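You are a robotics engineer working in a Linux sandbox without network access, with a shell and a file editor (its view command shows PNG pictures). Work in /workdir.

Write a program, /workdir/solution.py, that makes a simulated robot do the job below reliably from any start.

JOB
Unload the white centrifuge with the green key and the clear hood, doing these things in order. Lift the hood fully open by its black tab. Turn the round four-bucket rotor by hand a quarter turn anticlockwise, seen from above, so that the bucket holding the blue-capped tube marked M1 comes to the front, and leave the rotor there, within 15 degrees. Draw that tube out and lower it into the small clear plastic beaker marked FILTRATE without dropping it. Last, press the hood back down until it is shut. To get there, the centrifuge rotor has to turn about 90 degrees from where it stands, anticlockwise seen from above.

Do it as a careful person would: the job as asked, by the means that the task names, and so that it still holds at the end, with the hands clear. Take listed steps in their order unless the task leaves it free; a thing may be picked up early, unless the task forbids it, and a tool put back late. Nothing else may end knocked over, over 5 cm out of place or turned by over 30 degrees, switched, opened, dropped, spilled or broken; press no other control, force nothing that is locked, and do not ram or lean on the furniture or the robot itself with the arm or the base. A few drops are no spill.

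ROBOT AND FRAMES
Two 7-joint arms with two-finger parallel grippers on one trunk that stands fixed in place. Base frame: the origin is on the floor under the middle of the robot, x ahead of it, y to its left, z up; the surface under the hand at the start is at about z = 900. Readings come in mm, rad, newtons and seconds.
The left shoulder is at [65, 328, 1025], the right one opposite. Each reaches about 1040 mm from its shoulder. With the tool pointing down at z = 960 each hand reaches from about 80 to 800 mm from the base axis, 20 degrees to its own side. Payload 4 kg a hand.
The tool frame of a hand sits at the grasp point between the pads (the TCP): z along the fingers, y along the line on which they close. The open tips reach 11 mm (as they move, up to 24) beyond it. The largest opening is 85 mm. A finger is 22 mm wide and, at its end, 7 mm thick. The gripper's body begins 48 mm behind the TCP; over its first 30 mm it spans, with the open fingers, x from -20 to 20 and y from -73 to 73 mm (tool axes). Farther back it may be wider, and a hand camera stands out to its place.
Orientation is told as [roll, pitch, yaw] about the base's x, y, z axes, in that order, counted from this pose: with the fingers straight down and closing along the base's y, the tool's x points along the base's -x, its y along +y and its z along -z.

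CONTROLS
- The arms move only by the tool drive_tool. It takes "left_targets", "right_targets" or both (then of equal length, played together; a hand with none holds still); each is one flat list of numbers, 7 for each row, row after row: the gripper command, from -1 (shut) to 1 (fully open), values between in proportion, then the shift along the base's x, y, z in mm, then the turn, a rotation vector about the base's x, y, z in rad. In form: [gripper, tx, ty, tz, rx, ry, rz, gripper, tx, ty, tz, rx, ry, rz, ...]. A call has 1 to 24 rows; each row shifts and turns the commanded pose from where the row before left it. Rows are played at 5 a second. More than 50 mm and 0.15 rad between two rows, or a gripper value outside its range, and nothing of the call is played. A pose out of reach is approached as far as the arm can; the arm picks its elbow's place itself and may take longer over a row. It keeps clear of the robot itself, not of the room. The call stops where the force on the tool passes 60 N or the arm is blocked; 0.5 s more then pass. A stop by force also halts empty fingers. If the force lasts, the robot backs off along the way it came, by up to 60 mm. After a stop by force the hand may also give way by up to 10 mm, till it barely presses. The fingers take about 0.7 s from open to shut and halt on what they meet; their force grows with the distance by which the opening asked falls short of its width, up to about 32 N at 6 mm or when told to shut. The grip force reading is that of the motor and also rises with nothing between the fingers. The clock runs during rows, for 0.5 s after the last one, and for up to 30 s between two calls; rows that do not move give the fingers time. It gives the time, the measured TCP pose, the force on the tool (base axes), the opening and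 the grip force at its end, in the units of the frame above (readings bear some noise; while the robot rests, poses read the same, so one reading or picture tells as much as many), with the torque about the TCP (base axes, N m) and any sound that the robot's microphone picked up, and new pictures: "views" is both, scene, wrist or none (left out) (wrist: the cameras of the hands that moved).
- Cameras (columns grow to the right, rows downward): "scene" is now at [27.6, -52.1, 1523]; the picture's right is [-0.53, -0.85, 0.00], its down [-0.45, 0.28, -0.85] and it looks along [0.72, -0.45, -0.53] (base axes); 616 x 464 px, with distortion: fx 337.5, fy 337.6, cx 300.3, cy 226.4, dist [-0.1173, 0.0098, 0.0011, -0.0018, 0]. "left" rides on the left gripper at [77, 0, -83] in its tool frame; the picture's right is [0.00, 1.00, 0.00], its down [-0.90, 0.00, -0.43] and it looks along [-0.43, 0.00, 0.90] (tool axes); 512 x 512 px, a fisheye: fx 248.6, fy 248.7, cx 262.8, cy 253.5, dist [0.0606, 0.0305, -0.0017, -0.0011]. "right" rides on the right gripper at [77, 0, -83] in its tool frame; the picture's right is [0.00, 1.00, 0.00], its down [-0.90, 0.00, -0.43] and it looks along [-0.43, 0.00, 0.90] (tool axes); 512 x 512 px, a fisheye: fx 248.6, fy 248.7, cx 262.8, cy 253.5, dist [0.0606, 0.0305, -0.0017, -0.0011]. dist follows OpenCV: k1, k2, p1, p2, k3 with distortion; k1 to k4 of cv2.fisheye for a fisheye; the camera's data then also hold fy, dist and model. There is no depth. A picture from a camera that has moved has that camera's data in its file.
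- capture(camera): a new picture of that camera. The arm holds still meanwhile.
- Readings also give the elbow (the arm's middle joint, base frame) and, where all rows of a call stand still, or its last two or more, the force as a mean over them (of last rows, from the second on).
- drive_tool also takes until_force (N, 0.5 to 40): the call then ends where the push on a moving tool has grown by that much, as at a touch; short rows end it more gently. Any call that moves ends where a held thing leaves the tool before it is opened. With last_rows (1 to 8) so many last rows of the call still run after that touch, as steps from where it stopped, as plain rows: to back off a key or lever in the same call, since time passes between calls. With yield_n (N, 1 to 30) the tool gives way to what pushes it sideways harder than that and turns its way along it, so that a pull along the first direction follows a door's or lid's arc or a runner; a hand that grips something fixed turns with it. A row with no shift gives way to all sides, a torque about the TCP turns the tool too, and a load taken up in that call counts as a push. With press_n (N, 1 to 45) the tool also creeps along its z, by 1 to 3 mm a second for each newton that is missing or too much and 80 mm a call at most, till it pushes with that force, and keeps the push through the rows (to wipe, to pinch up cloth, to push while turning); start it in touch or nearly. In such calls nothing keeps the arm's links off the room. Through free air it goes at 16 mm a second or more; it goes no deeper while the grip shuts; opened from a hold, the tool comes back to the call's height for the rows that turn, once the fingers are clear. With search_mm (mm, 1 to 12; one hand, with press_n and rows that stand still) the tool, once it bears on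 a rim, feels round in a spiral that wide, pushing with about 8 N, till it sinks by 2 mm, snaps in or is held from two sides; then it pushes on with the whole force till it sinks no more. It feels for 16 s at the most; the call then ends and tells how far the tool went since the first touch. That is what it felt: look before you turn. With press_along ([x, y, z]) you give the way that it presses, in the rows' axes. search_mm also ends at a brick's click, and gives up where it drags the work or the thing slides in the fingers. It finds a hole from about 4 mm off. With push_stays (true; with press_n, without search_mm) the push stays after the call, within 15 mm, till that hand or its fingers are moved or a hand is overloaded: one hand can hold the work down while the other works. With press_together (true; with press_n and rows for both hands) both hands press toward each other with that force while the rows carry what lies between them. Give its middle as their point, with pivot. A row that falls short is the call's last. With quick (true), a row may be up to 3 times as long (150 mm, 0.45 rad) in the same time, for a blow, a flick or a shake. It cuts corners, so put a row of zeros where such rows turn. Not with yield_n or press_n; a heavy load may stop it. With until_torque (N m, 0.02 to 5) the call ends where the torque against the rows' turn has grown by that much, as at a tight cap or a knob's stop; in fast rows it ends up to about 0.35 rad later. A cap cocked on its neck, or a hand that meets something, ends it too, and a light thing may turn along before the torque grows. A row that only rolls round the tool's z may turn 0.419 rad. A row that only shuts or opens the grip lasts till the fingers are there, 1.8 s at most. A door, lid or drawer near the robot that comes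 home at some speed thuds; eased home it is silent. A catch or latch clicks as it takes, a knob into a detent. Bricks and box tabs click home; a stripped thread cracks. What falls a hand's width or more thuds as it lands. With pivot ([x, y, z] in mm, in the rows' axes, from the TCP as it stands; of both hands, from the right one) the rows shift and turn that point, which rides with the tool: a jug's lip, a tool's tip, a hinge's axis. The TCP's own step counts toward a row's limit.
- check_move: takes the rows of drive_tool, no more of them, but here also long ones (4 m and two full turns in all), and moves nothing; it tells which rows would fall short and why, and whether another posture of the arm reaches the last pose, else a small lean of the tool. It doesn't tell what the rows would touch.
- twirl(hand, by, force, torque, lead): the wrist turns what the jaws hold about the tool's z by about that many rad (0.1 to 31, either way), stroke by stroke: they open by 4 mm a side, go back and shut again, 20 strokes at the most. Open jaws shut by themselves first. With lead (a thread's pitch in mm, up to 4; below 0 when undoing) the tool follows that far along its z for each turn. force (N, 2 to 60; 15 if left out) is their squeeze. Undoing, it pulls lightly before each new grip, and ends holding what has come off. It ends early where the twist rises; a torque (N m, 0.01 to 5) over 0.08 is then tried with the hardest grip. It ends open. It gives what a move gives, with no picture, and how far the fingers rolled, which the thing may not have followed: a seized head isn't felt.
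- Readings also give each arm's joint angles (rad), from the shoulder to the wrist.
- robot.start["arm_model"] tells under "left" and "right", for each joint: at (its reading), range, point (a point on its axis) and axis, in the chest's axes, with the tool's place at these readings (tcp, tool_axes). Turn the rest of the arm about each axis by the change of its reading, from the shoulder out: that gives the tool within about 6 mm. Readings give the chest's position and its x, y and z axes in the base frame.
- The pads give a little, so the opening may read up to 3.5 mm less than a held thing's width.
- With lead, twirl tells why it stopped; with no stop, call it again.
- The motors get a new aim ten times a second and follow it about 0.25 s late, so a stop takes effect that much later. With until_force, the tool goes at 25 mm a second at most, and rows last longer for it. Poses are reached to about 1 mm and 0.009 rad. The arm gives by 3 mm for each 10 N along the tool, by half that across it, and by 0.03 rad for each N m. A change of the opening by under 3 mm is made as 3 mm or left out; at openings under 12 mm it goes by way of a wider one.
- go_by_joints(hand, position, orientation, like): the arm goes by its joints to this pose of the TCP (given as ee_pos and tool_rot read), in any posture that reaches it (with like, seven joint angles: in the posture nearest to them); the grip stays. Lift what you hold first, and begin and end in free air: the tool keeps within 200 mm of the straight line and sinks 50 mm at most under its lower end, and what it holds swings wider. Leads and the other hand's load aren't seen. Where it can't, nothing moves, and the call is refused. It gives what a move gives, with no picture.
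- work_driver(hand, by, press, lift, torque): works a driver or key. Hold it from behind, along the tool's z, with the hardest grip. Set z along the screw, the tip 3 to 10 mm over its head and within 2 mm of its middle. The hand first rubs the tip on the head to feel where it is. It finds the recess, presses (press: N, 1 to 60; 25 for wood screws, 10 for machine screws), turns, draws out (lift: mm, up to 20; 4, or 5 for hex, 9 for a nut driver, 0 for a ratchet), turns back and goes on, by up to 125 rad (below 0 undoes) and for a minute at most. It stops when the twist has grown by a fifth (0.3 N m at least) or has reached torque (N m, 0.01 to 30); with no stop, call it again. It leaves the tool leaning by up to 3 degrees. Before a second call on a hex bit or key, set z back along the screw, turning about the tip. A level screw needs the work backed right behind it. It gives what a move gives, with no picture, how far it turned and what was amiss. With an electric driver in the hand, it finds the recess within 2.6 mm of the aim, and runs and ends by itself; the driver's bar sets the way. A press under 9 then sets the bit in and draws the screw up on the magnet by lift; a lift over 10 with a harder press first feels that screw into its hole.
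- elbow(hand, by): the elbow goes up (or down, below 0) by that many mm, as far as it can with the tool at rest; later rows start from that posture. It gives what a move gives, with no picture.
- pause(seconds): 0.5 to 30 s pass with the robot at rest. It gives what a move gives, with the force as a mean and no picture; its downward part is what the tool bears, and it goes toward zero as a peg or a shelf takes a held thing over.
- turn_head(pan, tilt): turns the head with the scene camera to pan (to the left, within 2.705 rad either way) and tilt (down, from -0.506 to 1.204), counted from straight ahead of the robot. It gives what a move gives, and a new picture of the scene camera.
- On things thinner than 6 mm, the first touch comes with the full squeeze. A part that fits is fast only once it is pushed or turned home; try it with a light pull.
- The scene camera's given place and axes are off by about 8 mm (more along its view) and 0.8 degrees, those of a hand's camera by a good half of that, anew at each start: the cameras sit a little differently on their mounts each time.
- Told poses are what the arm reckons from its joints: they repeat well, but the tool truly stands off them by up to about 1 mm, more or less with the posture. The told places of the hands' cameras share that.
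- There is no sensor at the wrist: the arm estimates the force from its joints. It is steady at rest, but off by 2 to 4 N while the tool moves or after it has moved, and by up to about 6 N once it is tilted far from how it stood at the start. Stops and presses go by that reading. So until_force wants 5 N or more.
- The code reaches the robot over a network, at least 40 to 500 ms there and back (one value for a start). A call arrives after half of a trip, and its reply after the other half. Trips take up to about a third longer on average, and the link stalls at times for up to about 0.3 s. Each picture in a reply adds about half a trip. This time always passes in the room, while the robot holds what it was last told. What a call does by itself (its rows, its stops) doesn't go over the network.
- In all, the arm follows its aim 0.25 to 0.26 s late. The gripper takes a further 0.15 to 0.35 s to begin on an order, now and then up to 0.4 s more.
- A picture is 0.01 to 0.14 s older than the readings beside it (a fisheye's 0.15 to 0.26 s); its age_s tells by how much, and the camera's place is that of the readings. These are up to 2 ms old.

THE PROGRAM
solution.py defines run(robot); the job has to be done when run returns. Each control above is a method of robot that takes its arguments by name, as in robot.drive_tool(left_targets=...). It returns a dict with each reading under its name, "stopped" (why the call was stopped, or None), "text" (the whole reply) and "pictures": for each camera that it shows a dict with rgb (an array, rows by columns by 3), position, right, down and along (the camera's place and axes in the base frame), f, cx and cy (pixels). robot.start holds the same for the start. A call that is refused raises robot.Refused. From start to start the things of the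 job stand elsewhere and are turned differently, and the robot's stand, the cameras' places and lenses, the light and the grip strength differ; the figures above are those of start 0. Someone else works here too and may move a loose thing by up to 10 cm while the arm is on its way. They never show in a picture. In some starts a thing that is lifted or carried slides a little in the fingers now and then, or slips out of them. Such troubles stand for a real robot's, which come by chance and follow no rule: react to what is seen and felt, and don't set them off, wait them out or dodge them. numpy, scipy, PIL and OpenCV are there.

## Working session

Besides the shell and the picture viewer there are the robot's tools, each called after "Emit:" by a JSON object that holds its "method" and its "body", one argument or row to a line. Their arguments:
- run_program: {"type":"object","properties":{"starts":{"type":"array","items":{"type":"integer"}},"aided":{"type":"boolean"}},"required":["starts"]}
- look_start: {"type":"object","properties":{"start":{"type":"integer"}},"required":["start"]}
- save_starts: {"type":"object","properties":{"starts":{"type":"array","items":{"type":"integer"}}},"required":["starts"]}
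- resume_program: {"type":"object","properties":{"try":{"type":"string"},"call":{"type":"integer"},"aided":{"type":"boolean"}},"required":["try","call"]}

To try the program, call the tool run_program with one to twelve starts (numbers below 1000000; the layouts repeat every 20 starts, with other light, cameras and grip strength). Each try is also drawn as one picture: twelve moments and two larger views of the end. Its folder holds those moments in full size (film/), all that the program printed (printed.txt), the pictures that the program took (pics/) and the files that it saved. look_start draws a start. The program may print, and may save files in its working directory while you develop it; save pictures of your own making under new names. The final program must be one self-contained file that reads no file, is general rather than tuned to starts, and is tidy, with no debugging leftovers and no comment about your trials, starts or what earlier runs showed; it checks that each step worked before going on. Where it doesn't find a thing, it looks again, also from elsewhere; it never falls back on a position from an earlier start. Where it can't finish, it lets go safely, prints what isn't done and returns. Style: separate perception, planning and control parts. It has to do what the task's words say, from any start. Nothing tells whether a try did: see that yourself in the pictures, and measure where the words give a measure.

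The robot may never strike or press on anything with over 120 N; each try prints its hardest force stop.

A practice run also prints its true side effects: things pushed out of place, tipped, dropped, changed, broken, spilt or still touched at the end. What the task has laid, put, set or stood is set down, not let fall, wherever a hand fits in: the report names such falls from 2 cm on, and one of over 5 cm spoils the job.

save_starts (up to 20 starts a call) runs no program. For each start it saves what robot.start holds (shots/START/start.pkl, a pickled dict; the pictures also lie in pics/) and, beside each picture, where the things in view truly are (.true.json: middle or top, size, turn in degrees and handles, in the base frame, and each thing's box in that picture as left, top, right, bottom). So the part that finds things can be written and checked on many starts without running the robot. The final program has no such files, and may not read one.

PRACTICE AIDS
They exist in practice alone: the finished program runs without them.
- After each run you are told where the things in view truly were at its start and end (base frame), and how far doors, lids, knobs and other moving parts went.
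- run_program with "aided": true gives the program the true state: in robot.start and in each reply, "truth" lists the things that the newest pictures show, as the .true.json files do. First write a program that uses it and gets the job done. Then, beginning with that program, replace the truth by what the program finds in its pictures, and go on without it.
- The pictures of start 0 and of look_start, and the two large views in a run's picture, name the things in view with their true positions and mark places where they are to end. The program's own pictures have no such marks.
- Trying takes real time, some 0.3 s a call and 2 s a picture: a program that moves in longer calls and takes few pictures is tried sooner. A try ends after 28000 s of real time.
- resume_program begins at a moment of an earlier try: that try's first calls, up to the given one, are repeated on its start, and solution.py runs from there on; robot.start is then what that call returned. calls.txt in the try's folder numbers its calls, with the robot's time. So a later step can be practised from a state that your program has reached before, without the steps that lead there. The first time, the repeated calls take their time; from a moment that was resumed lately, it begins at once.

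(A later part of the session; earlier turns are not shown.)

```bash
cd /workdir; python3 -c "
import json,pickle,numpy as np
np.set_printoptions(precision=2,suppress=True,linewidth=200)
for i in range(20):
    T={}
    L=[]
    for c in ['scene','right','left']:
        for t in json.load(open(f'shots/{i}/pics/000_{c}.true.json'))['things']:
            t.pop('box',None)
            if t not in L: L.append(t)
    s=pickle.load(open(f'shots/{i}/start.pkl','rb'))
    g=lambda n:[t for t in L if t['name']==n]
    c=g('centrifuge'); r=g('centrifuge rotor'); b=g('plastic beaker'); l=g('centrifuge lid')
    print(i,'cen',(c[0]['centre'],c[0]['yaw']) if c else None,'rot',r[0]['centre'] if r else None,r[0]['now'] if r else None,'lid',(l[0]['handles'],l[0]['axis']) if l else None,'beak',b[0]['centre'] if b else None,b[0]['yaw'] if b else None,'tubes',[(t['centre'],t['yaw']) for t in g('centrifuge tube') if t['centre'][2]>1000],'rack',[t['centre'] for t in g('tube rack')])
    print('    head',s.get('head pan, tilt'), s['right_ee_pos'],s['left_ee_pos'], s['right_joint angles'],s['left_joint angles'], s['chest position'], set(t['name'] for t in L)-{'centrifuge','centrifuge rotor','plastic beaker','centrifuge lid','centrifuge tube','tube rack','centrifuge start key'})
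    p=s['pictures']['scene']; print('    ',p['position'],p['right'],p['along'],p['f'],p['model'],p['dist'],p['rgb'].shape)
    p=s['pictures']['right']; print('    ',p['position'],p['right'],p['along'],p['f'],p['model'],p['dist'],p['rgb'].shape)
"
```

```text
0 cen ([686.0, -502.0, 968.0], -135.0) rot [711.0, -527.0, 996.0] -0.0 lid ([[631.0, -447.0, 1072.0]], [0.71, 0.71, 0.0]) beak [342.0, -360.0, 935.0] 8.0 tubes [([745.0, -493.0, 1031.0], 45.0)] rack [[651.0, -184.0, 915.0]]
    head [-0.557, 0.555] [373.3, -335.2, 1129.1] [373.9, 335.3, 1129.7] [-1.107, 0.621, -1.93, 1.569, 0.59, 1.778, 2.382] [1.859, -0.527, 1.194, 1.62, 0.496, 1.714, 2.499] [-0.0, -0.0, 1024.9] {'mud bench third unit top drawer'}
     [  27.6  -52.1 1523. ] [-0.53 -0.85  0.  ] [ 0.72 -0.45 -0.53] 337.5 radial [-0.12  0.01  0.   -0.    0.  ] (464, 616, 3)
     [ 295.3 -335.8 1213. ] [-0.  1. -0.] [ 0.43 -0.   -0.9 ] 248.6 fisheye [ 0.06  0.03 -0.   -0.  ] (512, 512, 3)
1 cen None rot [739.0, 569.0, 996.0] -0.0 lid ([[659.0, 489.0, 1072.0]], [-0.71, 0.71, 0.0]) beak [711.0, 89.0, 935.0] -133.0 tubes [([705.0, 603.0, 1031.0], 135.0)] rack [[396.0, 509.0, 915.0]]
    head None [373.2, -335.6, 1129.1] [373.6, 335.2, 1129.2] [2.04, -0.733, 1.047, 1.62, 0.653, 1.874, 2.236] [-1.909, -0.374, -1.342, 1.569, -0.365, 1.656, -2.59] [0.0, -0.0, 1024.6] {'water bath temp dial', 'water bath start key'}
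     [ 407.6  457.9 2111.6] [-0.56 -0.83  0.  ] [ 0.26 -0.17 -0.95] 570.8 radial [-0.12  0.01  0.   -0.    0.  ] (464, 616, 3)
     [ 295.5 -334.6 1212.9] [ 0.  1. -0.] [ 0.43 -0.   -0.9 ] 248.6 fisheye [ 0.06  0.03 -0.   -0.  ] (512, 512, 3)
2 cen ([502.0, 757.0, 968.0], -45.0) rot [527.0, 781.0, 996.0] -0.0 lid ([[447.0, 701.0, 1072.0]], [-0.71, 0.71, 0.0]) beak [566.0, 387.0, 935.0] -35.0 tubes [([493.0, 815.0, 1031.0], 135.0)] rack [[184.0, 721.0, 915.0]]
    head None [373.2, -335.5, 1129.3] [163.6, 655.6, 1129.4] [2.039, -0.733, 1.047, 1.618, 0.653, 1.874, 2.236] [-1.676, 0.086, -0.452, 1.511, 0.037, 1.553, -1.916] [0.1, -0.0, 1024.7] {'water bath temp dial', 'water bath start key', 'water bath hood', 'microfibre cloth'}
     [ 585.   386.1 2251.7] [0.64 0.77 0.  ] [-0.15  0.13 -0.98] 570.8 radial [-0.12  0.01  0.   -0.    0.  ] (464, 616, 3)
     [ 297.5 -334.3 1213.2] [-0.  1.  0.] [ 0.43  0.   -0.9 ] 248.6 fisheye [ 0.06  0.03 -0.   -0.  ] (512, 512, 3)
3 cen ([502.0, 686.0, 968.0], -45.0) rot [527.0, 711.0, 996.0] -0.0 lid ([[447.0, 631.0, 1072.0]], [-0.71, 0.71, 0.0]) beak [577.0, 255.0, 935.0] -144.0 tubes [([493.0, 745.0, 1031.0], 135.0)] rack [[184.0, 651.0, 915.0]]
    head None [373.8, -335.0, 1129.2] [373.0, 334.6, 1129.1] [2.04, -0.735, 1.047, 1.618, 0.653, 1.873, 2.236] [1.611, -0.257, 1.325, 1.623, 0.25, 1.583, 2.854] [0.1, -0.1, 1024.8] {'mud bench third unit top drawer'}
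     [ 239.6  467.6 2148.5] [-0.19 -0.98  0.  ] [ 0.23 -0.05 -0.97] 570.8 radial [-0.12  0.01  0.   -0.    0.  ] (464, 616, 3)
     [ 297.9 -334.9 1213.1] [0. 1. 0.] [ 0.43  0.   -0.9 ] 248.6 fisheye [ 0.06  0.03 -0.   -0.  ] (512, 512, 3)
4 cen ([686.0, -502.0, 968.0], -135.0) rot [711.0, -527.0, 996.0] -0.0 lid ([[631.0, -447.0, 1072.0]], [0.71, 0.71, 0.0]) beak [281.0, -583.0, 935.0] 31.0 tubes [([745.0, -493.0, 1031.0], 45.0)] rack [[651.0, -184.0, 915.0]]
    head None [373.5, -335.5, 1128.9] [373.5, 335.2, 1129.8] [-1.107, 0.621, -1.93, 1.569, 0.59, 1.778, 2.381] [1.861, -0.529, 1.194, 1.618, 0.494, 1.716, 2.501] [-0.1, -0.0, 1024.7] {'mud bench third unit top drawer'}
     [ 254.1 -360.1 2194.9] [-0.53 -0.85  0.  ] [ 0.17 -0.11 -0.98] 520.5 radial [-0.12  0.01  0.   -0.    0.  ] (464, 616, 3)
     [ 297.5 -336.2 1213.1] [0. 1. 0.] [ 0.43 -0.   -0.9 ] 248.6 fisheye [ 0.06  0.03 -0.   -0.  ] (512, 512, 3)
5 cen ([686.0, -502.0, 968.0], -135.0) rot [711.0, -527.0, 996.0] -0.0 lid ([[631.0, -447.0, 1072.0]], [0.71, 0.71, 0.0]) beak [472.0, -382.0, 935.0] -115.0 tubes [([745.0, -493.0, 1031.0], 45.0)] rack [[651.0, -184.0, 915.0]]
    head None [373.6, -335.7, 1129.3] [373.1, 335.2, 1129.7] [1.401, -0.127, 1.292, 1.621, 0.122, 1.555, 3.026] [-1.18, 0.517, -1.841, 1.567, 0.501, 1.707, 2.515] [-0.2, -0.0, 1024.9] {'mud bench third unit top drawer'}
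     [ 691.1  -88.2 2125.2] [-0.44  0.9   0.  ] [-0.25 -0.12 -0.96] 445.4 radial [-0.12  0.01  0.   -0.    0.  ] (464, 616, 3)
     [ 296.6 -334.3 1213.1] [ 0.  1. -0.] [ 0.43 -0.   -0.9 ] 248.6 fisheye [ 0.06  0.03 -0.   -0.  ] (512, 512, 3)
6 cen ([686.0, -502.0, 968.0], -135.0) rot [711.0, -527.0, 996.0] -0.0 lid ([[631.0, -447.0, 1072.0]], [0.71, 0.71, 0.0]) beak [288.0, -477.0, 935.0] -103.0 tubes [([745.0, -493.0, 1031.0], 45.0)] rack [[651.0, -184.0, 915.0]]
    head None [373.6, -335.3, 1129.5] [373.6, 335.4, 1129.0] [1.403, -0.127, 1.292, 1.621, 0.122, 1.555, 3.026] [-1.18, 0.518, -1.84, 1.569, 0.501, 1.705, 2.515] [0.1, 0.1, 1024.8] {'mud bench third unit top drawer'}
     [ 363.6 -402.8 2173.4] [-0.24 -0.97  0.  ] [ 0.18 -0.04 -0.98] 570.8 radial [-0.12  0.01  0.   -0.    0.  ] (464, 616, 3)
     [ 296.  -335.3 1213.1] [0. 1. 0.] [ 0.43  0.   -0.9 ] 248.6 fisheye [ 0.06  0.03 -0.   -0.  ] (512, 512, 3)
7 cen None rot [875.0, 230.0, 996.0] -0.0 lid ([[762.0, 230.0, 1072.0]], [0.0, 1.0, 0.0]) beak [583.0, -145.0, 935.0] -158.0 tubes [([875.0, 278.0, 1031.0], 90.0)] rack [[590.0, 430.0, 915.0]]
    head None [373.6, -335.0, 1129.3] [374.0, 335.8, 1129.8] [-1.227, 0.44, -1.775, 1.567, 0.433, 1.66, 2.615] [-1.906, -0.367, -1.346, 1.567, -0.36, 1.651, -2.597] [-0.1, -0.1, 1024.9] {'water bath start key', 'filter pump switch'}
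     [ 589.4   34.6 2049.5] [ 0.15 -0.99  0.  ] [ 0.05  0.01 -1.  ] 428.1 radial [-0.12  0.01  0.   -0.    0.  ] (464, 616, 3)
     [ 297.2 -335.9 1213.1] [ 0.  1. -0.] [ 0.43 -0.   -0.9 ] 248.6 fisheye [ 0.06  0.03 -0.   -0.  ] (512, 512, 3)
8 cen None rot [875.0, 230.0, 996.0] -0.0 lid ([[762.0, 230.0, 1072.0]], [0.0, 1.0, 0.0]) beak [502.0, 242.0, 935.0] 162.0 tubes [([875.0, 278.0, 1031.0], 90.0)] rack [[590.0, 430.0, 915.0]]
    head None [373.3, -335.3, 1129.2] [373.8, 335.6, 1129.9] [-1.227, 0.44, -1.775, 1.567, 0.433, 1.66, 2.615] [-1.869, -0.283, -1.426, 1.567, -0.281, 1.614, -2.705] [0.1, -0.2, 1024.9] {'water bath start key', 'filter pump switch'}
     [ 549.8  192.5 2011.8] [ 0.23 -0.97  0.  ] [ 0.06  0.01 -1.  ] 412.5 radial [-0.12  0.01  0.   -0.    0.  ] (464, 616, 3)
     [ 295.9 -336.3 1213.1] [-0.  1.  0.] [ 0.43  0.   -0.9 ] 248.6 fisheye [ 0.06  0.03 -0.   -0.  ] (512, 512, 3)
9 cen ([686.0, -502.0, 968.0], -135.0) rot [711.0, -527.0, 996.0] -0.0 lid ([[631.0, -447.0, 1072.0]], [0.71, 0.71, 0.0]) beak [361.0, -453.0, 935.0] 7.0 tubes [([745.0, -493.0, 1031.0], 45.0)] rack [[651.0, -184.0, 915.0]]
    head None [373.5, -335.6, 1129.3] [373.4, 335.3, 1129.9] [-1.107, 0.621, -1.93, 1.569, 0.59, 1.778, 2.381] [1.861, -0.529, 1.194, 1.62, 0.494, 1.716, 2.499] [0.1, -0.1, 1024.8] {'mud bench third unit top drawer'}
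     [ 412.5 -360.9 2159.2] [-0.71 -0.7   0.  ] [ 0.06 -0.06 -1.  ] 508.2 radial [-0.12  0.01  0.   -0.    0.  ] (464, 616, 3)
     [ 297.6 -334.9 1213.2] [0. 1. 0.] [ 0.43  0.   -0.9 ] 248.6 fisheye [ 0.06  0.03 -0.   -0.  ] (512, 512, 3)
10 cen ([686.0, -502.0, 968.0], -135.0) rot [711.0, -527.0, 996.0] -0.0 lid ([[631.0, -447.0, 1072.0]], [0.71, 0.71, 0.0]) beak [228.0, -474.0, 935.0] -12.0 tubes [([745.0, -493.0, 1031.0], 45.0)] rack [[651.0, -184.0, 915.0]]
    head None [373.6, -335.3, 1129.4] [373.5, 335.5, 1129.7] [-1.906, -0.37, -1.344, 1.567, -0.363, 1.655, -2.592] [-1.908, -0.37, -1.339, 1.569, -0.367, 1.655, -2.59] [0.1, 0.0, 1024.7] {'mud bench third unit top drawer'}
     [ 353.4 -354.3 2194.8] [-0.88 -0.48  0.  ] [ 0.05 -0.08 -1.  ] 551.5 radial [-0.12  0.01  0.   -0.    0.  ] (464, 616, 3)
     [ 298.1 -335.  1213.5] [-0.  1.  0.] [ 0.43  0.   -0.9 ] 248.6 fisheye [ 0.06  0.03 -0.   -0.  ] (512, 512, 3)
11 cen ([721.0, -467.0, 968.0], -135.0) rot [746.0, -491.0, 996.0] -0.0 lid ([[666.0, -412.0, 1072.0]], [0.71, 0.71, 0.0]) beak [554.0, -269.0, 935.0] -84.0 tubes [([780.0, -457.0, 1031.0], 45.0)] rack [[686.0, -148.0, 915.0]]
    head None [373.4, -335.3, 1129.5] [373.6, 335.5, 1129.2] [-1.23, 0.436, -1.772, 1.567, 0.429, 1.658, 2.62] [1.908, -0.586, 1.157, 1.62, 0.541, 1.752, 2.428] [-0.1, -0.2, 1024.6] {'mud bench third unit top drawer'}
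     [ 731.8  -53.7 2112.2] [-0.47  0.88  0.  ] [-0.24 -0.13 -0.96] 452.0 radial [-0.12  0.01  0.   -0.    0.  ] (464, 616, 3)
     [ 297.3 -334.7 1213.1] [-0.  1.  0.] [ 0.43  0.   -0.9 ] 248.6 fisheye [ 0.06  0.03 -0.   -0.  ] (512, 512, 3)
12 cen None rot [875.0, 130.0, 996.0] -0.0 lid ([[762.0, 130.0, 1072.0]], [0.0, 1.0, 0.0]) beak [486.0, -170.0, 935.0] -85.0 tubes [([875.0, 178.0, 1031.0], 90.0)] rack [[590.0, 330.0, 915.0]]
    head None [373.4, -335.5, 1129.4] [373.5, 335.9, 1128.9] [1.826, -0.489, 1.218, 1.621, 0.463, 1.689, 2.55] [-1.906, -0.361, -1.354, 1.569, -0.353, 1.648, -2.608] [-0.1, 0.1, 1024.6] {'water bath temp dial', 'water bath start key', 'filter pump switch', 'microfibre cloth'}
     [ 663.7  537.7 1834.5] [-1.    0.05  0.  ] [-0.03 -0.58 -0.82] 516.9 radial [-0.12  0.01  0.   -0.    0.  ] (464, 616, 3)
     [ 296.5 -334.2 1212.8] [-0.  1. -0.] [ 0.43 -0.   -0.9 ] 248.6 fisheye [ 0.06  0.03 -0.   -0.  ] (512, 512, 3)
13 cen ([686.0, -502.0, 968.0], -135.0) rot [711.0, -527.0, 996.0] -0.0 lid ([[631.0, -447.0, 1072.0]], [0.71, 0.71, 0.0]) beak [362.0, -477.0, 935.0] 97.0 tubes [([745.0, -493.0, 1031.0], 45.0)] rack [[651.0, -184.0, 915.0]]
    head None [373.4, -335.5, 1129.3] [373.4, 335.3, 1129.4] [1.403, -0.124, 1.292, 1.621, 0.122, 1.555, 3.025] [-1.18, 0.517, -1.841, 1.567, 0.501, 1.705, 2.515] [-0.1, -0.2, 1024.8] {'mud bench third unit top drawer'}
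     [ 422.8 -308.1 2172.2] [-0.85 -0.53  0.  ] [ 0.11 -0.17 -0.98] 570.8 radial [-0.12  0.01  0.   -0.    0.  ] (464, 616, 3)
     [ 295.6 -335.5 1212.6] [ 0.  1. -0.] [ 0.43 -0.   -0.9 ] 248.6 fisheye [ 0.06  0.03 -0.   -0.  ] (512, 512, 3)
14 cen None rot [925.0, 130.0, 996.0] -0.0 lid ([[812.0, 130.0, 1072.0]], [0.0, 1.0, 0.0]) beak [522.0, -47.0, 935.0] 37.0 tubes [([925.0, 178.0, 1031.0], 90.0)] rack [[640.0, 330.0, 915.0]]
    head None [373.7, -335.3, 1129.1] [373.4, 335.2, 1129.3] [1.82, -0.483, 1.223, 1.621, 0.456, 1.684, 2.56] [-1.894, -0.342, -1.37, 1.569, -0.337, 1.641, -2.63] [0.1, 0.2, 1024.7] {'water bath start key'}
     [ 624.1  228.3 2017.5] [-1.   -0.09  0.  ] [ 0.02 -0.21 -0.98] 491.9 radial [-0.12  0.01  0.   -0.    0.  ] (464, 616, 3)
     [ 297.9 -335.3 1212.9] [-0.  1. -0.] [ 0.43 -0.   -0.9 ] 248.6 fisheye [ 0.06  0.03 -0.   -0.  ] (512, 512, 3)
15 cen ([686.0, -502.0, 968.0], -135.0) rot [711.0, -527.0, 996.0] -0.0 lid ([[631.0, -447.0, 1072.0]], [0.71, 0.71, 0.0]) beak [481.0, -351.0, 935.0] -140.0 tubes [([745.0, -493.0, 1031.0], 45.0)] rack [[651.0, -184.0, 915.0]]
    head None [373.3, -335.3, 1129.1] [373.8, 334.8, 1129.8] [1.401, -0.126, 1.292, 1.623, 0.122, 1.555, 3.025] [-1.18, 0.515, -1.841, 1.567, 0.501, 1.703, 2.515] [0.1, -0.1, 1024.7] {'mud bench third unit top drawer'}
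     [ 200.9 -615.5 1951. ] [ 0.37 -0.93  0.  ] [ 0.48  0.19 -0.86] 570.8 radial [-0.12  0.01  0.   -0.    0.  ] (464, 616, 3)
     [ 297.4 -335.7 1213. ] [ 0.  1. -0.] [ 0.43 -0.   -0.9 ] 248.6 fisheye [ 0.06  0.03 -0.   -0.  ] (512, 512, 3)
16 cen ([686.0, -502.0, 968.0], -135.0) rot [711.0, -527.0, 996.0] -0.0 lid ([[631.0, -447.0, 1072.0]], [0.71, 0.71, 0.0]) beak [332.0, -386.0, 935.0] 152.0 tubes [([745.0, -493.0, 1031.0], 45.0)] rack [[651.0, -184.0, 915.0]]
    head None [374.0, -335.2, 1129.5] [373.2, 335.1, 1128.9] [-1.908, -0.37, -1.344, 1.569, -0.361, 1.653, -2.594] [-1.906, -0.375, -1.342, 1.569, -0.361, 1.655, -2.592] [-0.1, -0.1, 1024.7] {'mud bench third unit top drawer'}
     [ 292.8 -427.  2115.6] [ 0.22 -0.97  0.  ] [ 0.17  0.04 -0.98] 540.6 radial [-0.12  0.01  0.   -0.    0.  ] (464, 616, 3)
     [ 296.1 -336.4 1213.3] [-0.  1.  0.] [ 0.43  0.   -0.9 ] 248.6 fisheye [ 0.06  0.03 -0.   -0.  ] (512, 512, 3)
17 cen None rot [739.0, 569.0, 996.0] -0.0 lid ([[659.0, 489.0, 1072.0]], [-0.71, 0.71, 0.0]) beak [517.0, 233.0, 935.0] -121.0 tubes [([705.0, 603.0, 1031.0], 135.0)] rack [[396.0, 509.0, 915.0]]
    head None [373.5, -335.4, 1129.0] [373.4, 335.5, 1129.1] [2.039, -0.733, 1.047, 1.618, 0.653, 1.874, 2.238] [1.609, -0.258, 1.325, 1.621, 0.251, 1.583, 2.854] [-0.1, -0.1, 1024.7] {'water bath temp dial', 'water bath start key'}
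     [ 437.5  360.5 2139.5] [-0.13 -0.99  0.  ] [ 0.12 -0.02 -0.99] 570.8 radial [-0.12  0.01  0.   -0.    0.  ] (464, 616, 3)
     [ 295.6 -336.2 1213.1] [-0.  1.  0.] [ 0.43  0.   -0.9 ] 248.6 fisheye [ 0.06  0.03 -0.   -0.  ] (512, 512, 3)
18 cen ([502.0, 686.0, 968.0], -45.0) rot [527.0, 711.0, 996.0] -0.0 lid ([[447.0, 631.0, 1072.0]], [-0.71, 0.71, 0.0]) beak [544.0, 180.0, 935.0] 84.0 tubes [([493.0, 745.0, 1031.0], 135.0)] rack [[184.0, 651.0, 915.0]]
    head None [373.4, -335.0, 1129.4] [163.5, 655.5, 1129.3] [2.04, -0.733, 1.047, 1.618, 0.653, 1.874, 2.238] [-1.639, 0.082, -0.41, 1.513, 0.033, 1.553, -1.913] [-0.0, 0.1, 1024.8] {'water bath', 'water bath hood', 'water bath temp dial', 'water bath start key', 'microfibre cloth'}
     [ -19.6  779.3 2033.5] [-0.66 -0.75  0.  ] [ 0.43 -0.39 -0.81] 528.0 radial [-0.12  0.01  0.   -0.    0.  ] (464, 616, 3)
     [ 296.9 -336.3 1213.1] [0. 1. 0.] [ 0.43 -0.   -0.9 ] 248.6 fisheye [ 0.06  0.03 -0.   -0.  ] (512, 512, 3)
19 cen None rot [925.0, 80.0, 996.0] -0.0 lid ([[812.0, 80.0, 1072.0]], [0.0, 1.0, 0.0]) beak [671.0, 90.0, 935.0] 162.0 tubes [([925.0, 128.0, 1031.0], 90.0)] rack [[640.0, 280.0, 915.0]]
    head None [374.1, -335.3, 1129.5] [374.0, 335.2, 1129.5] [-1.227, 0.44, -1.775, 1.567, 0.433, 1.66, 2.615] [-1.911, -0.379, -1.337, 1.567, -0.37, 1.658, -2.583] [-0.1, -0.1, 1024.8] {'water bath temp dial', 'water bath start key', 'microfibre cloth'}
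     [ 608.8   18.8 2076.7] [ 0.51 -0.86  0.  ] [ 0.11  0.06 -0.99] 565.5 radial [-0.12  0.01  0.   -0.    0.  ] (464, 616, 3)
     [ 295.4 -335.4 1213.4] [-0.  1. -0.] [ 0.43  0.   -0.9 ] 248.6 fisheye [ 0.06  0.03 -0.   -0.  ] (512, 512, 3)
```

View /workdir/tmp/sc12.png

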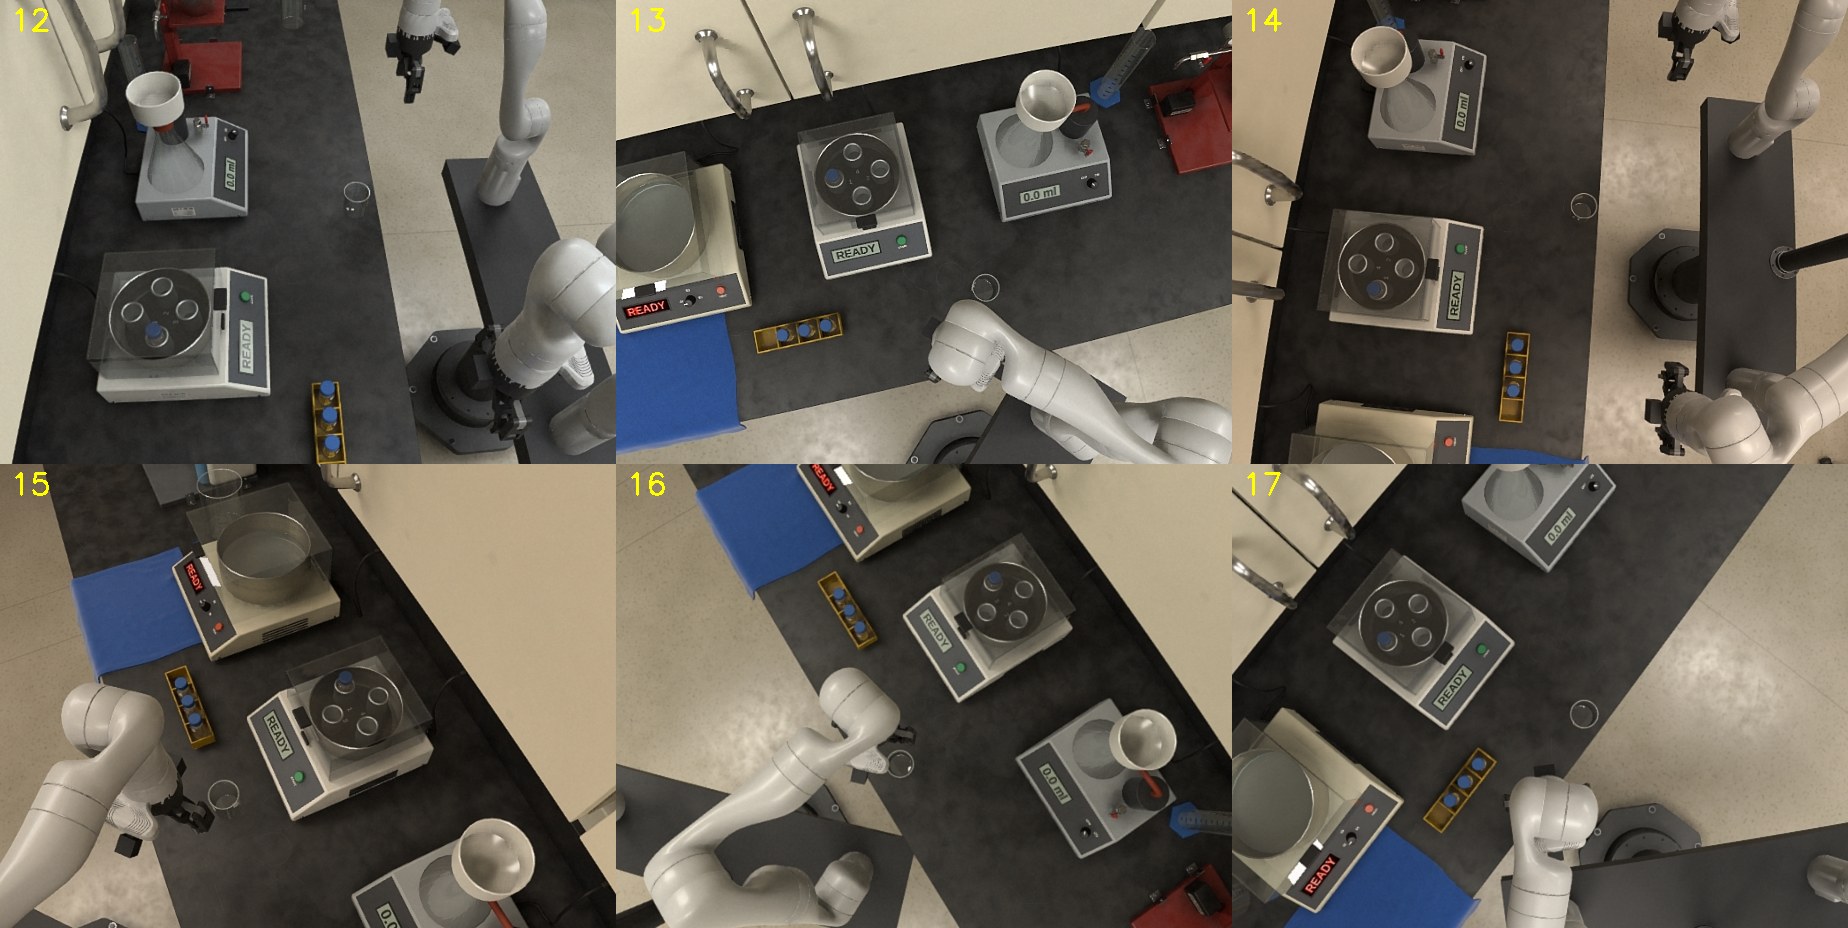

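View /workdir/tmp/sc18.png

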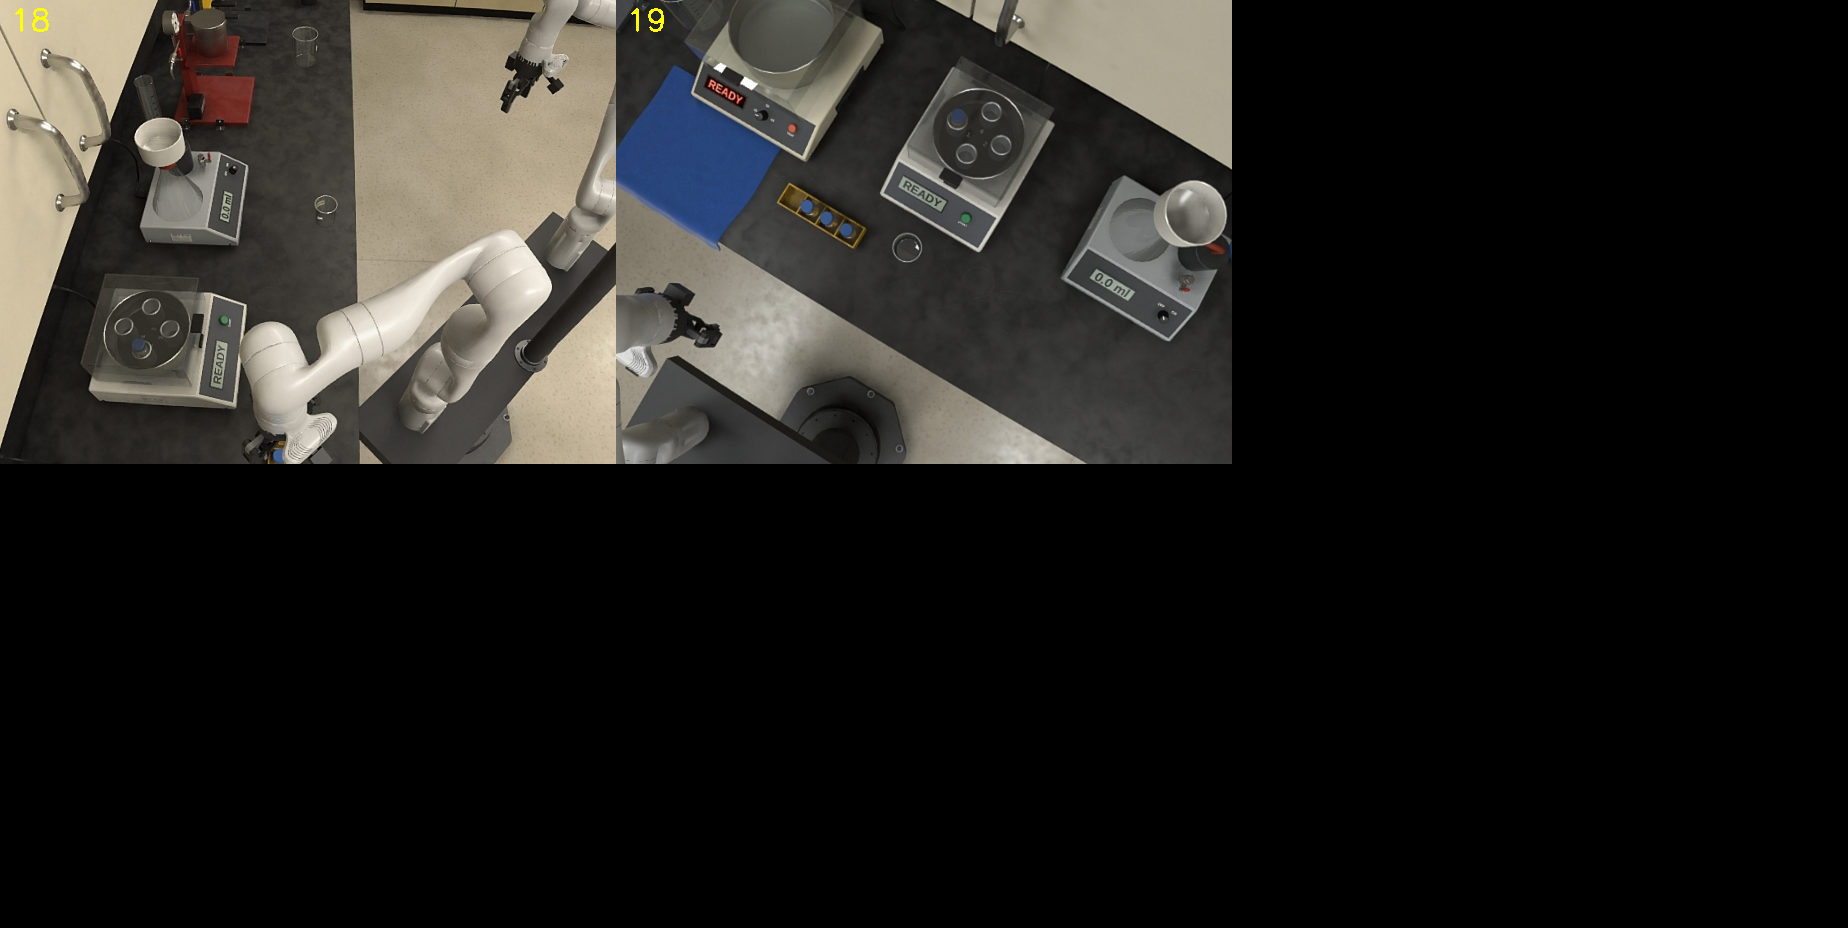

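```bash
cd /workdir; python3 -c "
import cv2, numpy as np
def c(i,x,y,s=110):
    im=cv2.imread(f'shots/{i}/pics/000_scene.png'); im=cv2.copyMakeBorder(im,200,200,200,200,0)
    return cv2.resize(im[200+y-s:200+y+s,200+x-s:200+x+s],(770,770),interpolation=cv2.INTER_CUBIC)
cv2.imwrite('tmp/z.png',np.hstack([c(12,180,325),c(15,340,265)]))
"
```

```text
(no output)
```

View /workdir/tmp/z.png

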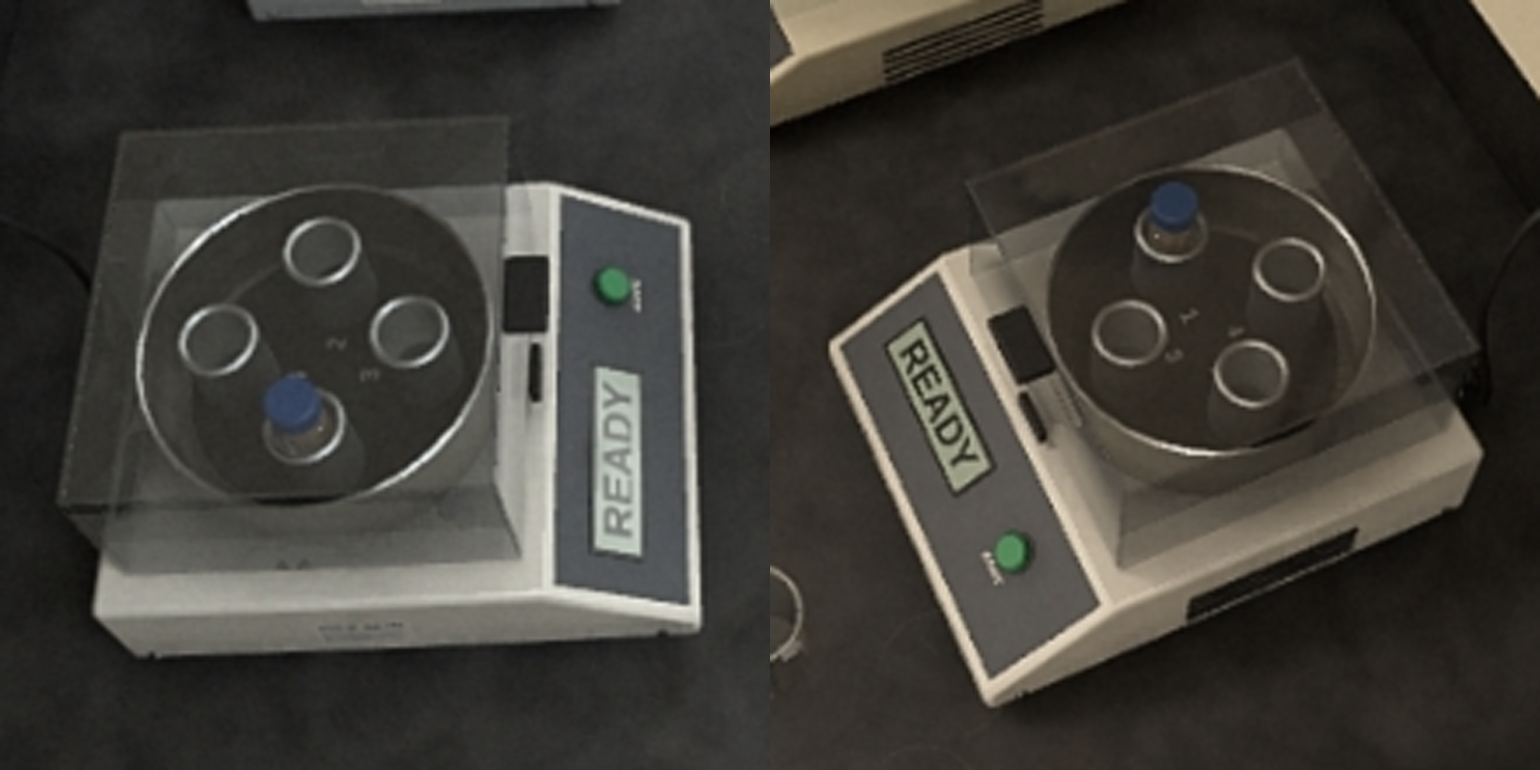

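```bash
mkdir -p /workdir/dev; cd /workdir/dev; cat > lib.py <<'EOF'
import numpy as np, cv2, json, pickle, math
from scipy.spatial.transform import Rotation as Rot
np.set_printoptions(precision=2, suppress=True, linewidth=200)
R0 = np.diag([-1.0, 1.0, -1.0])
def rpy2R(r): return Rot.from_euler('xyz', r).as_matrix() @ R0
def R2rpy(R): return Rot.from_matrix(R @ R0).as_euler('xyz')
def Rz(a): return Rot.from_rotvec([0,0,a]).as_matrix()
def Ry(a): return Rot.from_rotvec([0,a,0]).as_matrix()
def Rx(a): return Rot.from_rotvec([a,0,0]).as_matrix()
def tool(az, tilt, roll=0.0):
    """fingers lean by tilt from straight down toward azimuth az; roll 0: camera on top"""
    return Rz(az) @ Ry(-tilt) @ R0 @ Rz(np.pi + roll)
def rod(a, t):
    K = np.array([[0,-a[2],a[1]],[a[2],0,-a[0]],[-a[1],a[0],0]])
    return np.eye(3) + math.sin(t)*K + (1-math.cos(t))*K@K
class Kin:
    def __init__(s, start, hand):
        m = start['arm_model'][hand]
        c = np.array(start['chest position'])
        s.at = np.array(m['at']); s.rng = np.array(m['range'])
        s.pt = np.array(m['point']) + c; s.ax = np.array(m['axis']); s.ax /= np.linalg.norm(s.ax,axis=1)[:,None]
        s.tcp = np.array(m['tcp']) + c
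        s.R = Rot.from_matrix(np.array(m['tool_axes']).T).as_matrix()
    def fk(s, q):
        R = np.eye(3); t = np.zeros(3); P=[]; A=[]
        for i in range(7):
            P.append(R@s.pt[i]+t); A.append(R@s.ax[i])
            Ri = rod(s.ax[i], q[i]-s.at[i])
            t = t + R@(s.pt[i]-Ri@s.pt[i]); R = R@Ri
        return R@s.tcp+t, R@s.R, np.array(P), np.array(A)
    def ik(s, p, R, q0, pref=None, it=100):
        q = np.array(q0,float)
        for k in range(it):
            tp,tR,P,A = s.fk(q)
            e = np.r_[(p-tp)/300, Rot.from_matrix(R@tR.T).as_rotvec()]
            J = np.r_[np.cross(A, tp-P).T/300, A.T]
            Ji = J.T@np.linalg.inv(J@J.T+1e-3*np.eye(6))
            dq = Ji@e
            if pref is not None and k<it-20:
                g = np.zeros(7); g[2]=pref[2]-q[2]
                dq += (np.eye(7)-Ji@J)@g*0.5
            n = np.abs(dq).max()
            if n>0.3: dq*=0.3/n
            q = np.clip(q+dq, s.rng[:,0]+0.03, s.rng[:,1]-0.03)
            if n<1e-4: break
        tp,tR,P,A = s.fk(q)
        return q, np.linalg.norm(p-tp), Rot.from_matrix(R@tR.T).magnitude()
    def natural(s, p, R):
        w = p - 310*R[:,2] - s.pt[1]
        a = math.atan2(w[1], w[0]) * s.ax[0][2]
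        return s.ik(p,R,[a,0.3,0,1.6,0,0.5,0],pref=np.zeros(7))
class Cam:
    def __init__(s, p):
        s.pos=np.array(p['position'],float); M=np.array([p['right'],p['down'],p['along']],float)
        u,_,v=np.linalg.svd(M); s.M=u@v
        s.f=p['f']; s.fy=p.get('fy',p['f']); s.cx=p['cx']; s.cy=p['cy']; s.d=np.array(p.get('dist',np.zeros(5)),float); s.model=p.get('model','radial'); s.rgb=p.get('rgb')
    def proj(s,X):
        X=np.asarray(X,float); c=(X-s.pos)@s.M.T
        if s.model=='fisheye':
            r=np.hypot(c[...,0],c[...,1])+1e-9; t=np.arctan2(r,c[...,2]); t2=t*t; k=s.d
            td=t*(1+t2*(k[0]+t2*(k[1]+t2*(k[2]+t2*k[3]))))
            x=c[...,0]/r*td; y=c[...,1]/r*td
        else:
            x0=c[...,0]/c[...,2]; y0=c[...,1]/c[...,2]; r2=x0*x0+y0*y0; k=s.d
            g=1+r2*(k[0]+r2*(k[1]+r2*k[4]))
            x=x0*g+2*k[2]*x0*y0+k[3]*(r2+2*x0*x0); y=y0*g+k[2]*(r2+2*y0*y0)+2*k[3]*x0*y0
        return np.stack([s.f*x+s.cx,s.fy*y+s.cy],-1)
    def ray(s,uv):
        uv=np.asarray(uv,float); K=np.array([[s.f,0,s.cx],[0,s.fy,s.cy],[0,0,1]])
        if s.model=='fisheye':
            x=(uv[...,0]-s.cx)/s.f; y=(uv[...,1]-s.cy)/s.fy; td=np.hypot(x,y)+1e-9; t=td.copy(); k=s.d
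            for _ in range(12):
                t2=t*t; t=td/(1+t2*(k[0]+t2*(k[1]+t2*(k[2]+t2*k[3]))))
            c=np.stack([x/td*np.sin(t),y/td*np.sin(t),np.cos(t)],-1)
        else:
            n=cv2.undistortPoints(uv.reshape(-1,1,2),K,s.d).reshape(uv.shape)
            c=np.concatenate([n,np.ones(n.shape[:-1]+(1,))],-1); c/=np.linalg.norm(c,axis=-1,keepdims=True)
        return c@s.M
    def atz(s,uv,z):
        d=s.ray(uv); return s.pos+d*((z-s.pos[2])/d[...,2])[...,None]
def loadcam(path):
    p=json.load(open(path+'.json')); p['rgb']=cv2.imread(path+'.png')[...,::-1].copy(); return Cam(p)
def tri(cams,uvs):
    A=np.zeros((3,3)); b=np.zeros(3)
    for c,uv in zip(cams,uvs):
        d=c.ray(uv); P=np.eye(3)-np.outer(d,d); A+=P; b+=P@c.pos
    X=np.linalg.solve(A,b)
    return X,[float(np.linalg.norm(c.proj(X)-uv)) for c,uv in zip(cams,uvs)]
class Arm:
    def __init__(s, robot, hand):
        s.r=robot; s.h=hand; s.last=robot.start; s.g=1.0
        s.kin=Kin(robot.start if 'arm_model' in robot.start else pickle.load(open('/workdir/shots/0/start.pkl','rb')),hand)
        s.sync()
    def sync(s): s.cp=s.p.copy(); s.cR=s.R.copy()
    @property
    def p(s): return np.array(s.last[s.h+'_ee_pos'])
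    @property
    def R(s): return rpy2R(s.last[s.h+'_tool_rot'])
    @property
    def q(s): return np.array(s.last[s.h+'_joint angles'])
    @property
    def F(s): return np.array(s.last[s.h+'_wrist_force'])
    def say(s,tag=''):
        l=s.last; print(tag,'t',l['time_s'],'p',s.p,'rpy',np.array(l[s.h+'_tool_rot']),'F',s.F,'M',l[s.h+'_moment'],'gap',l[s.h+'_finger_gap'],l[s.h+'_grasp_force'],'q',s.q,'stop',l['stopped'])
    def joints(s,p,R,like=None):
        if like is None: like=s.kin.natural(np.array(p,float),R)[0]
        s.last=s.r.go_by_joints(hand=s.h,position=[float(x) for x in p],orientation=[float(x) for x in R2rpy(R)],like=[float(x) for x in like]); s.sync()
    def rows(s,poses,g,step=30,ang=0.1):
        out=[]; p0,Rp=s.p,s.R
        for p,R in poses:
            d=np.array(p)-p0; w=Rot.from_matrix(R@Rp.T).as_rotvec()
            n=max(1,int(math.ceil(max(np.linalg.norm(d)/step,np.linalg.norm(w)/ang))))
            out+=[[g,*(d/n),*(w/n)]]*n; p0,Rp=np.array(p),R
        return out
    def play(s,rows,**kw):
        for i in range(0,len(rows),24):
            s.last=s.r.drive_tool(**{s.h+'_targets':[float(x) for r in rows[i:i+24] for x in r]},**kw)
            if s.last['stopped']: break
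        return s.last
    def path(s,poses,g=None,step=30,ang=0.1,**kw):
        if g is not None: s.g=g
        return s.play(s.rows(poses,s.g,step,ang),**kw)
    def go(s,p,R=None,**kw): return s.path([(np.array(p,float),s.R if R is None else R)],**kw)
    def grip(s,g,n=1): s.g=g; return s.play([[g,0,0,0,0,0,0]]*n)
    def cap(s,cam=None):
        r=s.r.capture(camera=cam or s.h); return Cam(r['pictures'][cam or s.h]), r
class Frame:
    def __init__(s,o,yaw): s.o=np.array([o[0],o[1],0.0]); s.yaw=yaw; s.R=Rz(yaw)
    def w(s,*p): return s.o+np.array(p[0] if len(p)==1 else p,float)@s.R.T
    def l(s,p): return (np.array(p,float)-s.o)@s.R
def truth(n):
    L={}
    for c in ['scene','right','left']:
        for t in json.load(open(f'/workdir/shots/{n%20}/pics/000_{c}.true.json'))['things']:
            if t['name']=='centrifuge tube' and t['centre'][2]<1000: continue
            L[t['name']]=t
    a=L['centrifuge lid']['axis']
    return Frame(L['centrifuge rotor']['centre'],math.atan2(a[1],a[0])-np.pi/2),L
def look_pose(campos,target,roll=0.0):
    """tool pose whose camera sits at campos and looks at target, camera on top"""
    d=np.array(target,float)-campos; d/=np.linalg.norm(d)
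    R=tool(math.atan2(d[1],d[0]),math.acos(-d[2]))
    R=R@Ry(0.445)
    return campos-R@np.array([77,0,-83.]),R
EOF
cat > e1.py <<'EOF'
import sys; sys.path.insert(0,'/workdir/dev')
from lib import *
def run(robot):
    C,T=truth(0)
    A=Arm(robot,'right')
    A.say()
    p=C.w(-260,-60,1160); R=tool(C.yaw+0.2,0.8)
    print(A.kin.natural(p,R))
    try:
        A.joints(p,R)
    except robot.Refused as e:
        print('refused',e); return
    print(A.last['text'])
    A.cap('scene'); A.cap()
    for (x,y,z,az,t) in [(-200,0,1130,0,1.0),(-170,0,1100,0,1.1),(-160,0,1072,0,1.57),(-150,-120,1100,0.6,1.3),(-30,-200,1110,1.3,1.3),(-80,-100,1150,0.8,0.9),(-60,0,1130,0,0.8),(-100,100,1130,-0.4,0.9),(-200,0,1250,0,1.8)]:
        A.go(C.w(x,y,z),tool(C.yaw+az,t)); A.say()
        A.cap()
    print(A.last['text'])
    r=robot.check_move(right_targets=[1,600,-600,0,0,0,0]); print(r)
EOF
cp e1.py ../solution.py; python3 -c "
from lib import *
s=pickle.load(open('/workdir/shots/0/start.pkl','rb'))
K=Kin(s,'right'); C,T=truth(0)
for (x,y,z,az,t) in [(-260,-60,1160,.2,.8),(-200,0,1130,0,1.0),(-170,0,1100,0,1.1),(-160,0,1072,0,1.57),(-150,-120,1100,0.6,1.3),(-30,-200,1110,1.3,1.3),(-80,-100,1150,0.8,0.9),(-60,0,1130,0,0.8),(-100,100,1130,-0.4,0.9),(-200,0,1250,0,1.8)]:
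    print(K.natural(C.w(x,y,z),tool(C.yaw+az,t)))
print(tool(0,0.8))
# cabinet edge and handles
c=[loadcam(f'/workdir/shots/{i}/pics/000_scene') for i in range(20)]
for i in range(20):
    Ci,_=truth(i); c[i].pos=Ci.l(c[i].pos); c[i].M=c[i].M@Ci.R
print(tri([c[9],c[10],c[13],c[12]][:3],[np.array(u) for u in [(163,50),(54,70),(128,100)]]))
for i,uv in [(0,(296,32)),(9,(208,51)),(13,(177,100)),(10,(103,67)),(4,(190,25))]: print(i,c[i].pos,c[i].ray(np.array(uv,float)))
print(tri([c[i] for i in (0,9,13,10)],[np.array(u,float) for u in [(296,32),(208,51),(177,100),(103,67)]]))
print('funnel',tri([c[i] for i in (9,13,12,15)],[np.array(u,float) for u in [(445,93),(430,97),(154,92),(493,395)]]))
"

```

```text
(array([ 0.27, -0.14,  0.  ,  1.92,  0.75,  0.92, -1.19]), np.float64(4.110070033341473e-05), 1.5908308006995435e-07)
(array([ 0.37,  0.17,  0.  ,  1.87,  1.17,  0.99, -1.8 ]), np.float64(1.4893663965373037e-05), 1.1019733602455724e-08)
(array([ 0.34,  0.26,  0.  ,  1.97,  1.42,  0.95, -2.07]), np.float64(1.5046934348497237e-05), 1.8368163012082113e-08)
(array([ 0.4 ,  0.61,  0.  ,  2.19, -1.2 , -1.44,  0.31]), np.float64(1.3183810250926356e-05), 4.792984666503372e-08)
(array([-0.63,  0.08, -0.  ,  2.48,  0.63, -0.79, -0.34]), np.float64(2.9300377401652028e-05), 7.645793127542288e-08)
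(array([-1.11,  0.64, -0.  ,  1.5 , -1.31,  1.47,  2.13]), np.float64(6.549766084324956e-06), 5.05826146455609e-08)
(array([-0.66,  0.13, -0.  ,  1.76, -0.89,  0.68,  1.22]), np.float64(1.4329925032621454e-05), 5.001303483904189e-08)
(array([ 0.  ,  0.35,  0.  ,  1.45,  0.74,  0.86, -1.15]), np.float64(9.740287459508045e-06), 9.824841466979191e-08)
(array([ 0.29,  0.7 ,  0.  ,  0.95,  0.9 ,  1.45, -1.57]), np.float64(2.0084727438256786e-06), 7.250641454354302e-08)
(array([ 0.49,  0.33,  0.  ,  2.12,  1.95,  1.56, -2.49]), np.float64(1.680193585879046e-05), 4.571312867047105e-08)
[[ 0.7   0.    0.72]
 [ 0.   -1.    0.  ]
 [ 0.72  0.   -0.7 ]]
(array([ -69.58,   71.53, 1603.05]), [6.76476526815219, 2.399051051153985, 4.760859859596104])
0 [-819.04 -147.43 1523.  ] [ 0.97  0.24 -0.01]
9 [-328.52  -93.62 2159.2 ] [ 0.41  0.17 -0.9 ]
13 [-358.57  -49.   2172.2 ] [ 0.44  0.11 -0.89]
10 [-374.98 -130.74 2194.8 ] [ 0.43  0.22 -0.87]
4 [-441.09 -205.06 2194.9 ] [ 0.48  0.31 -0.82]
(array([ -36.1 ,   37.03, 1511.83]), [2.8419384110290493, 6.213804084093905, 1.3732458598935573, 2.92726557271391])
funnel (array([  16.17, -366.89, 1208.91]), [6.220886283822126, 6.002428279491513, 6.344637760428348, 13.190964250233487])
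```

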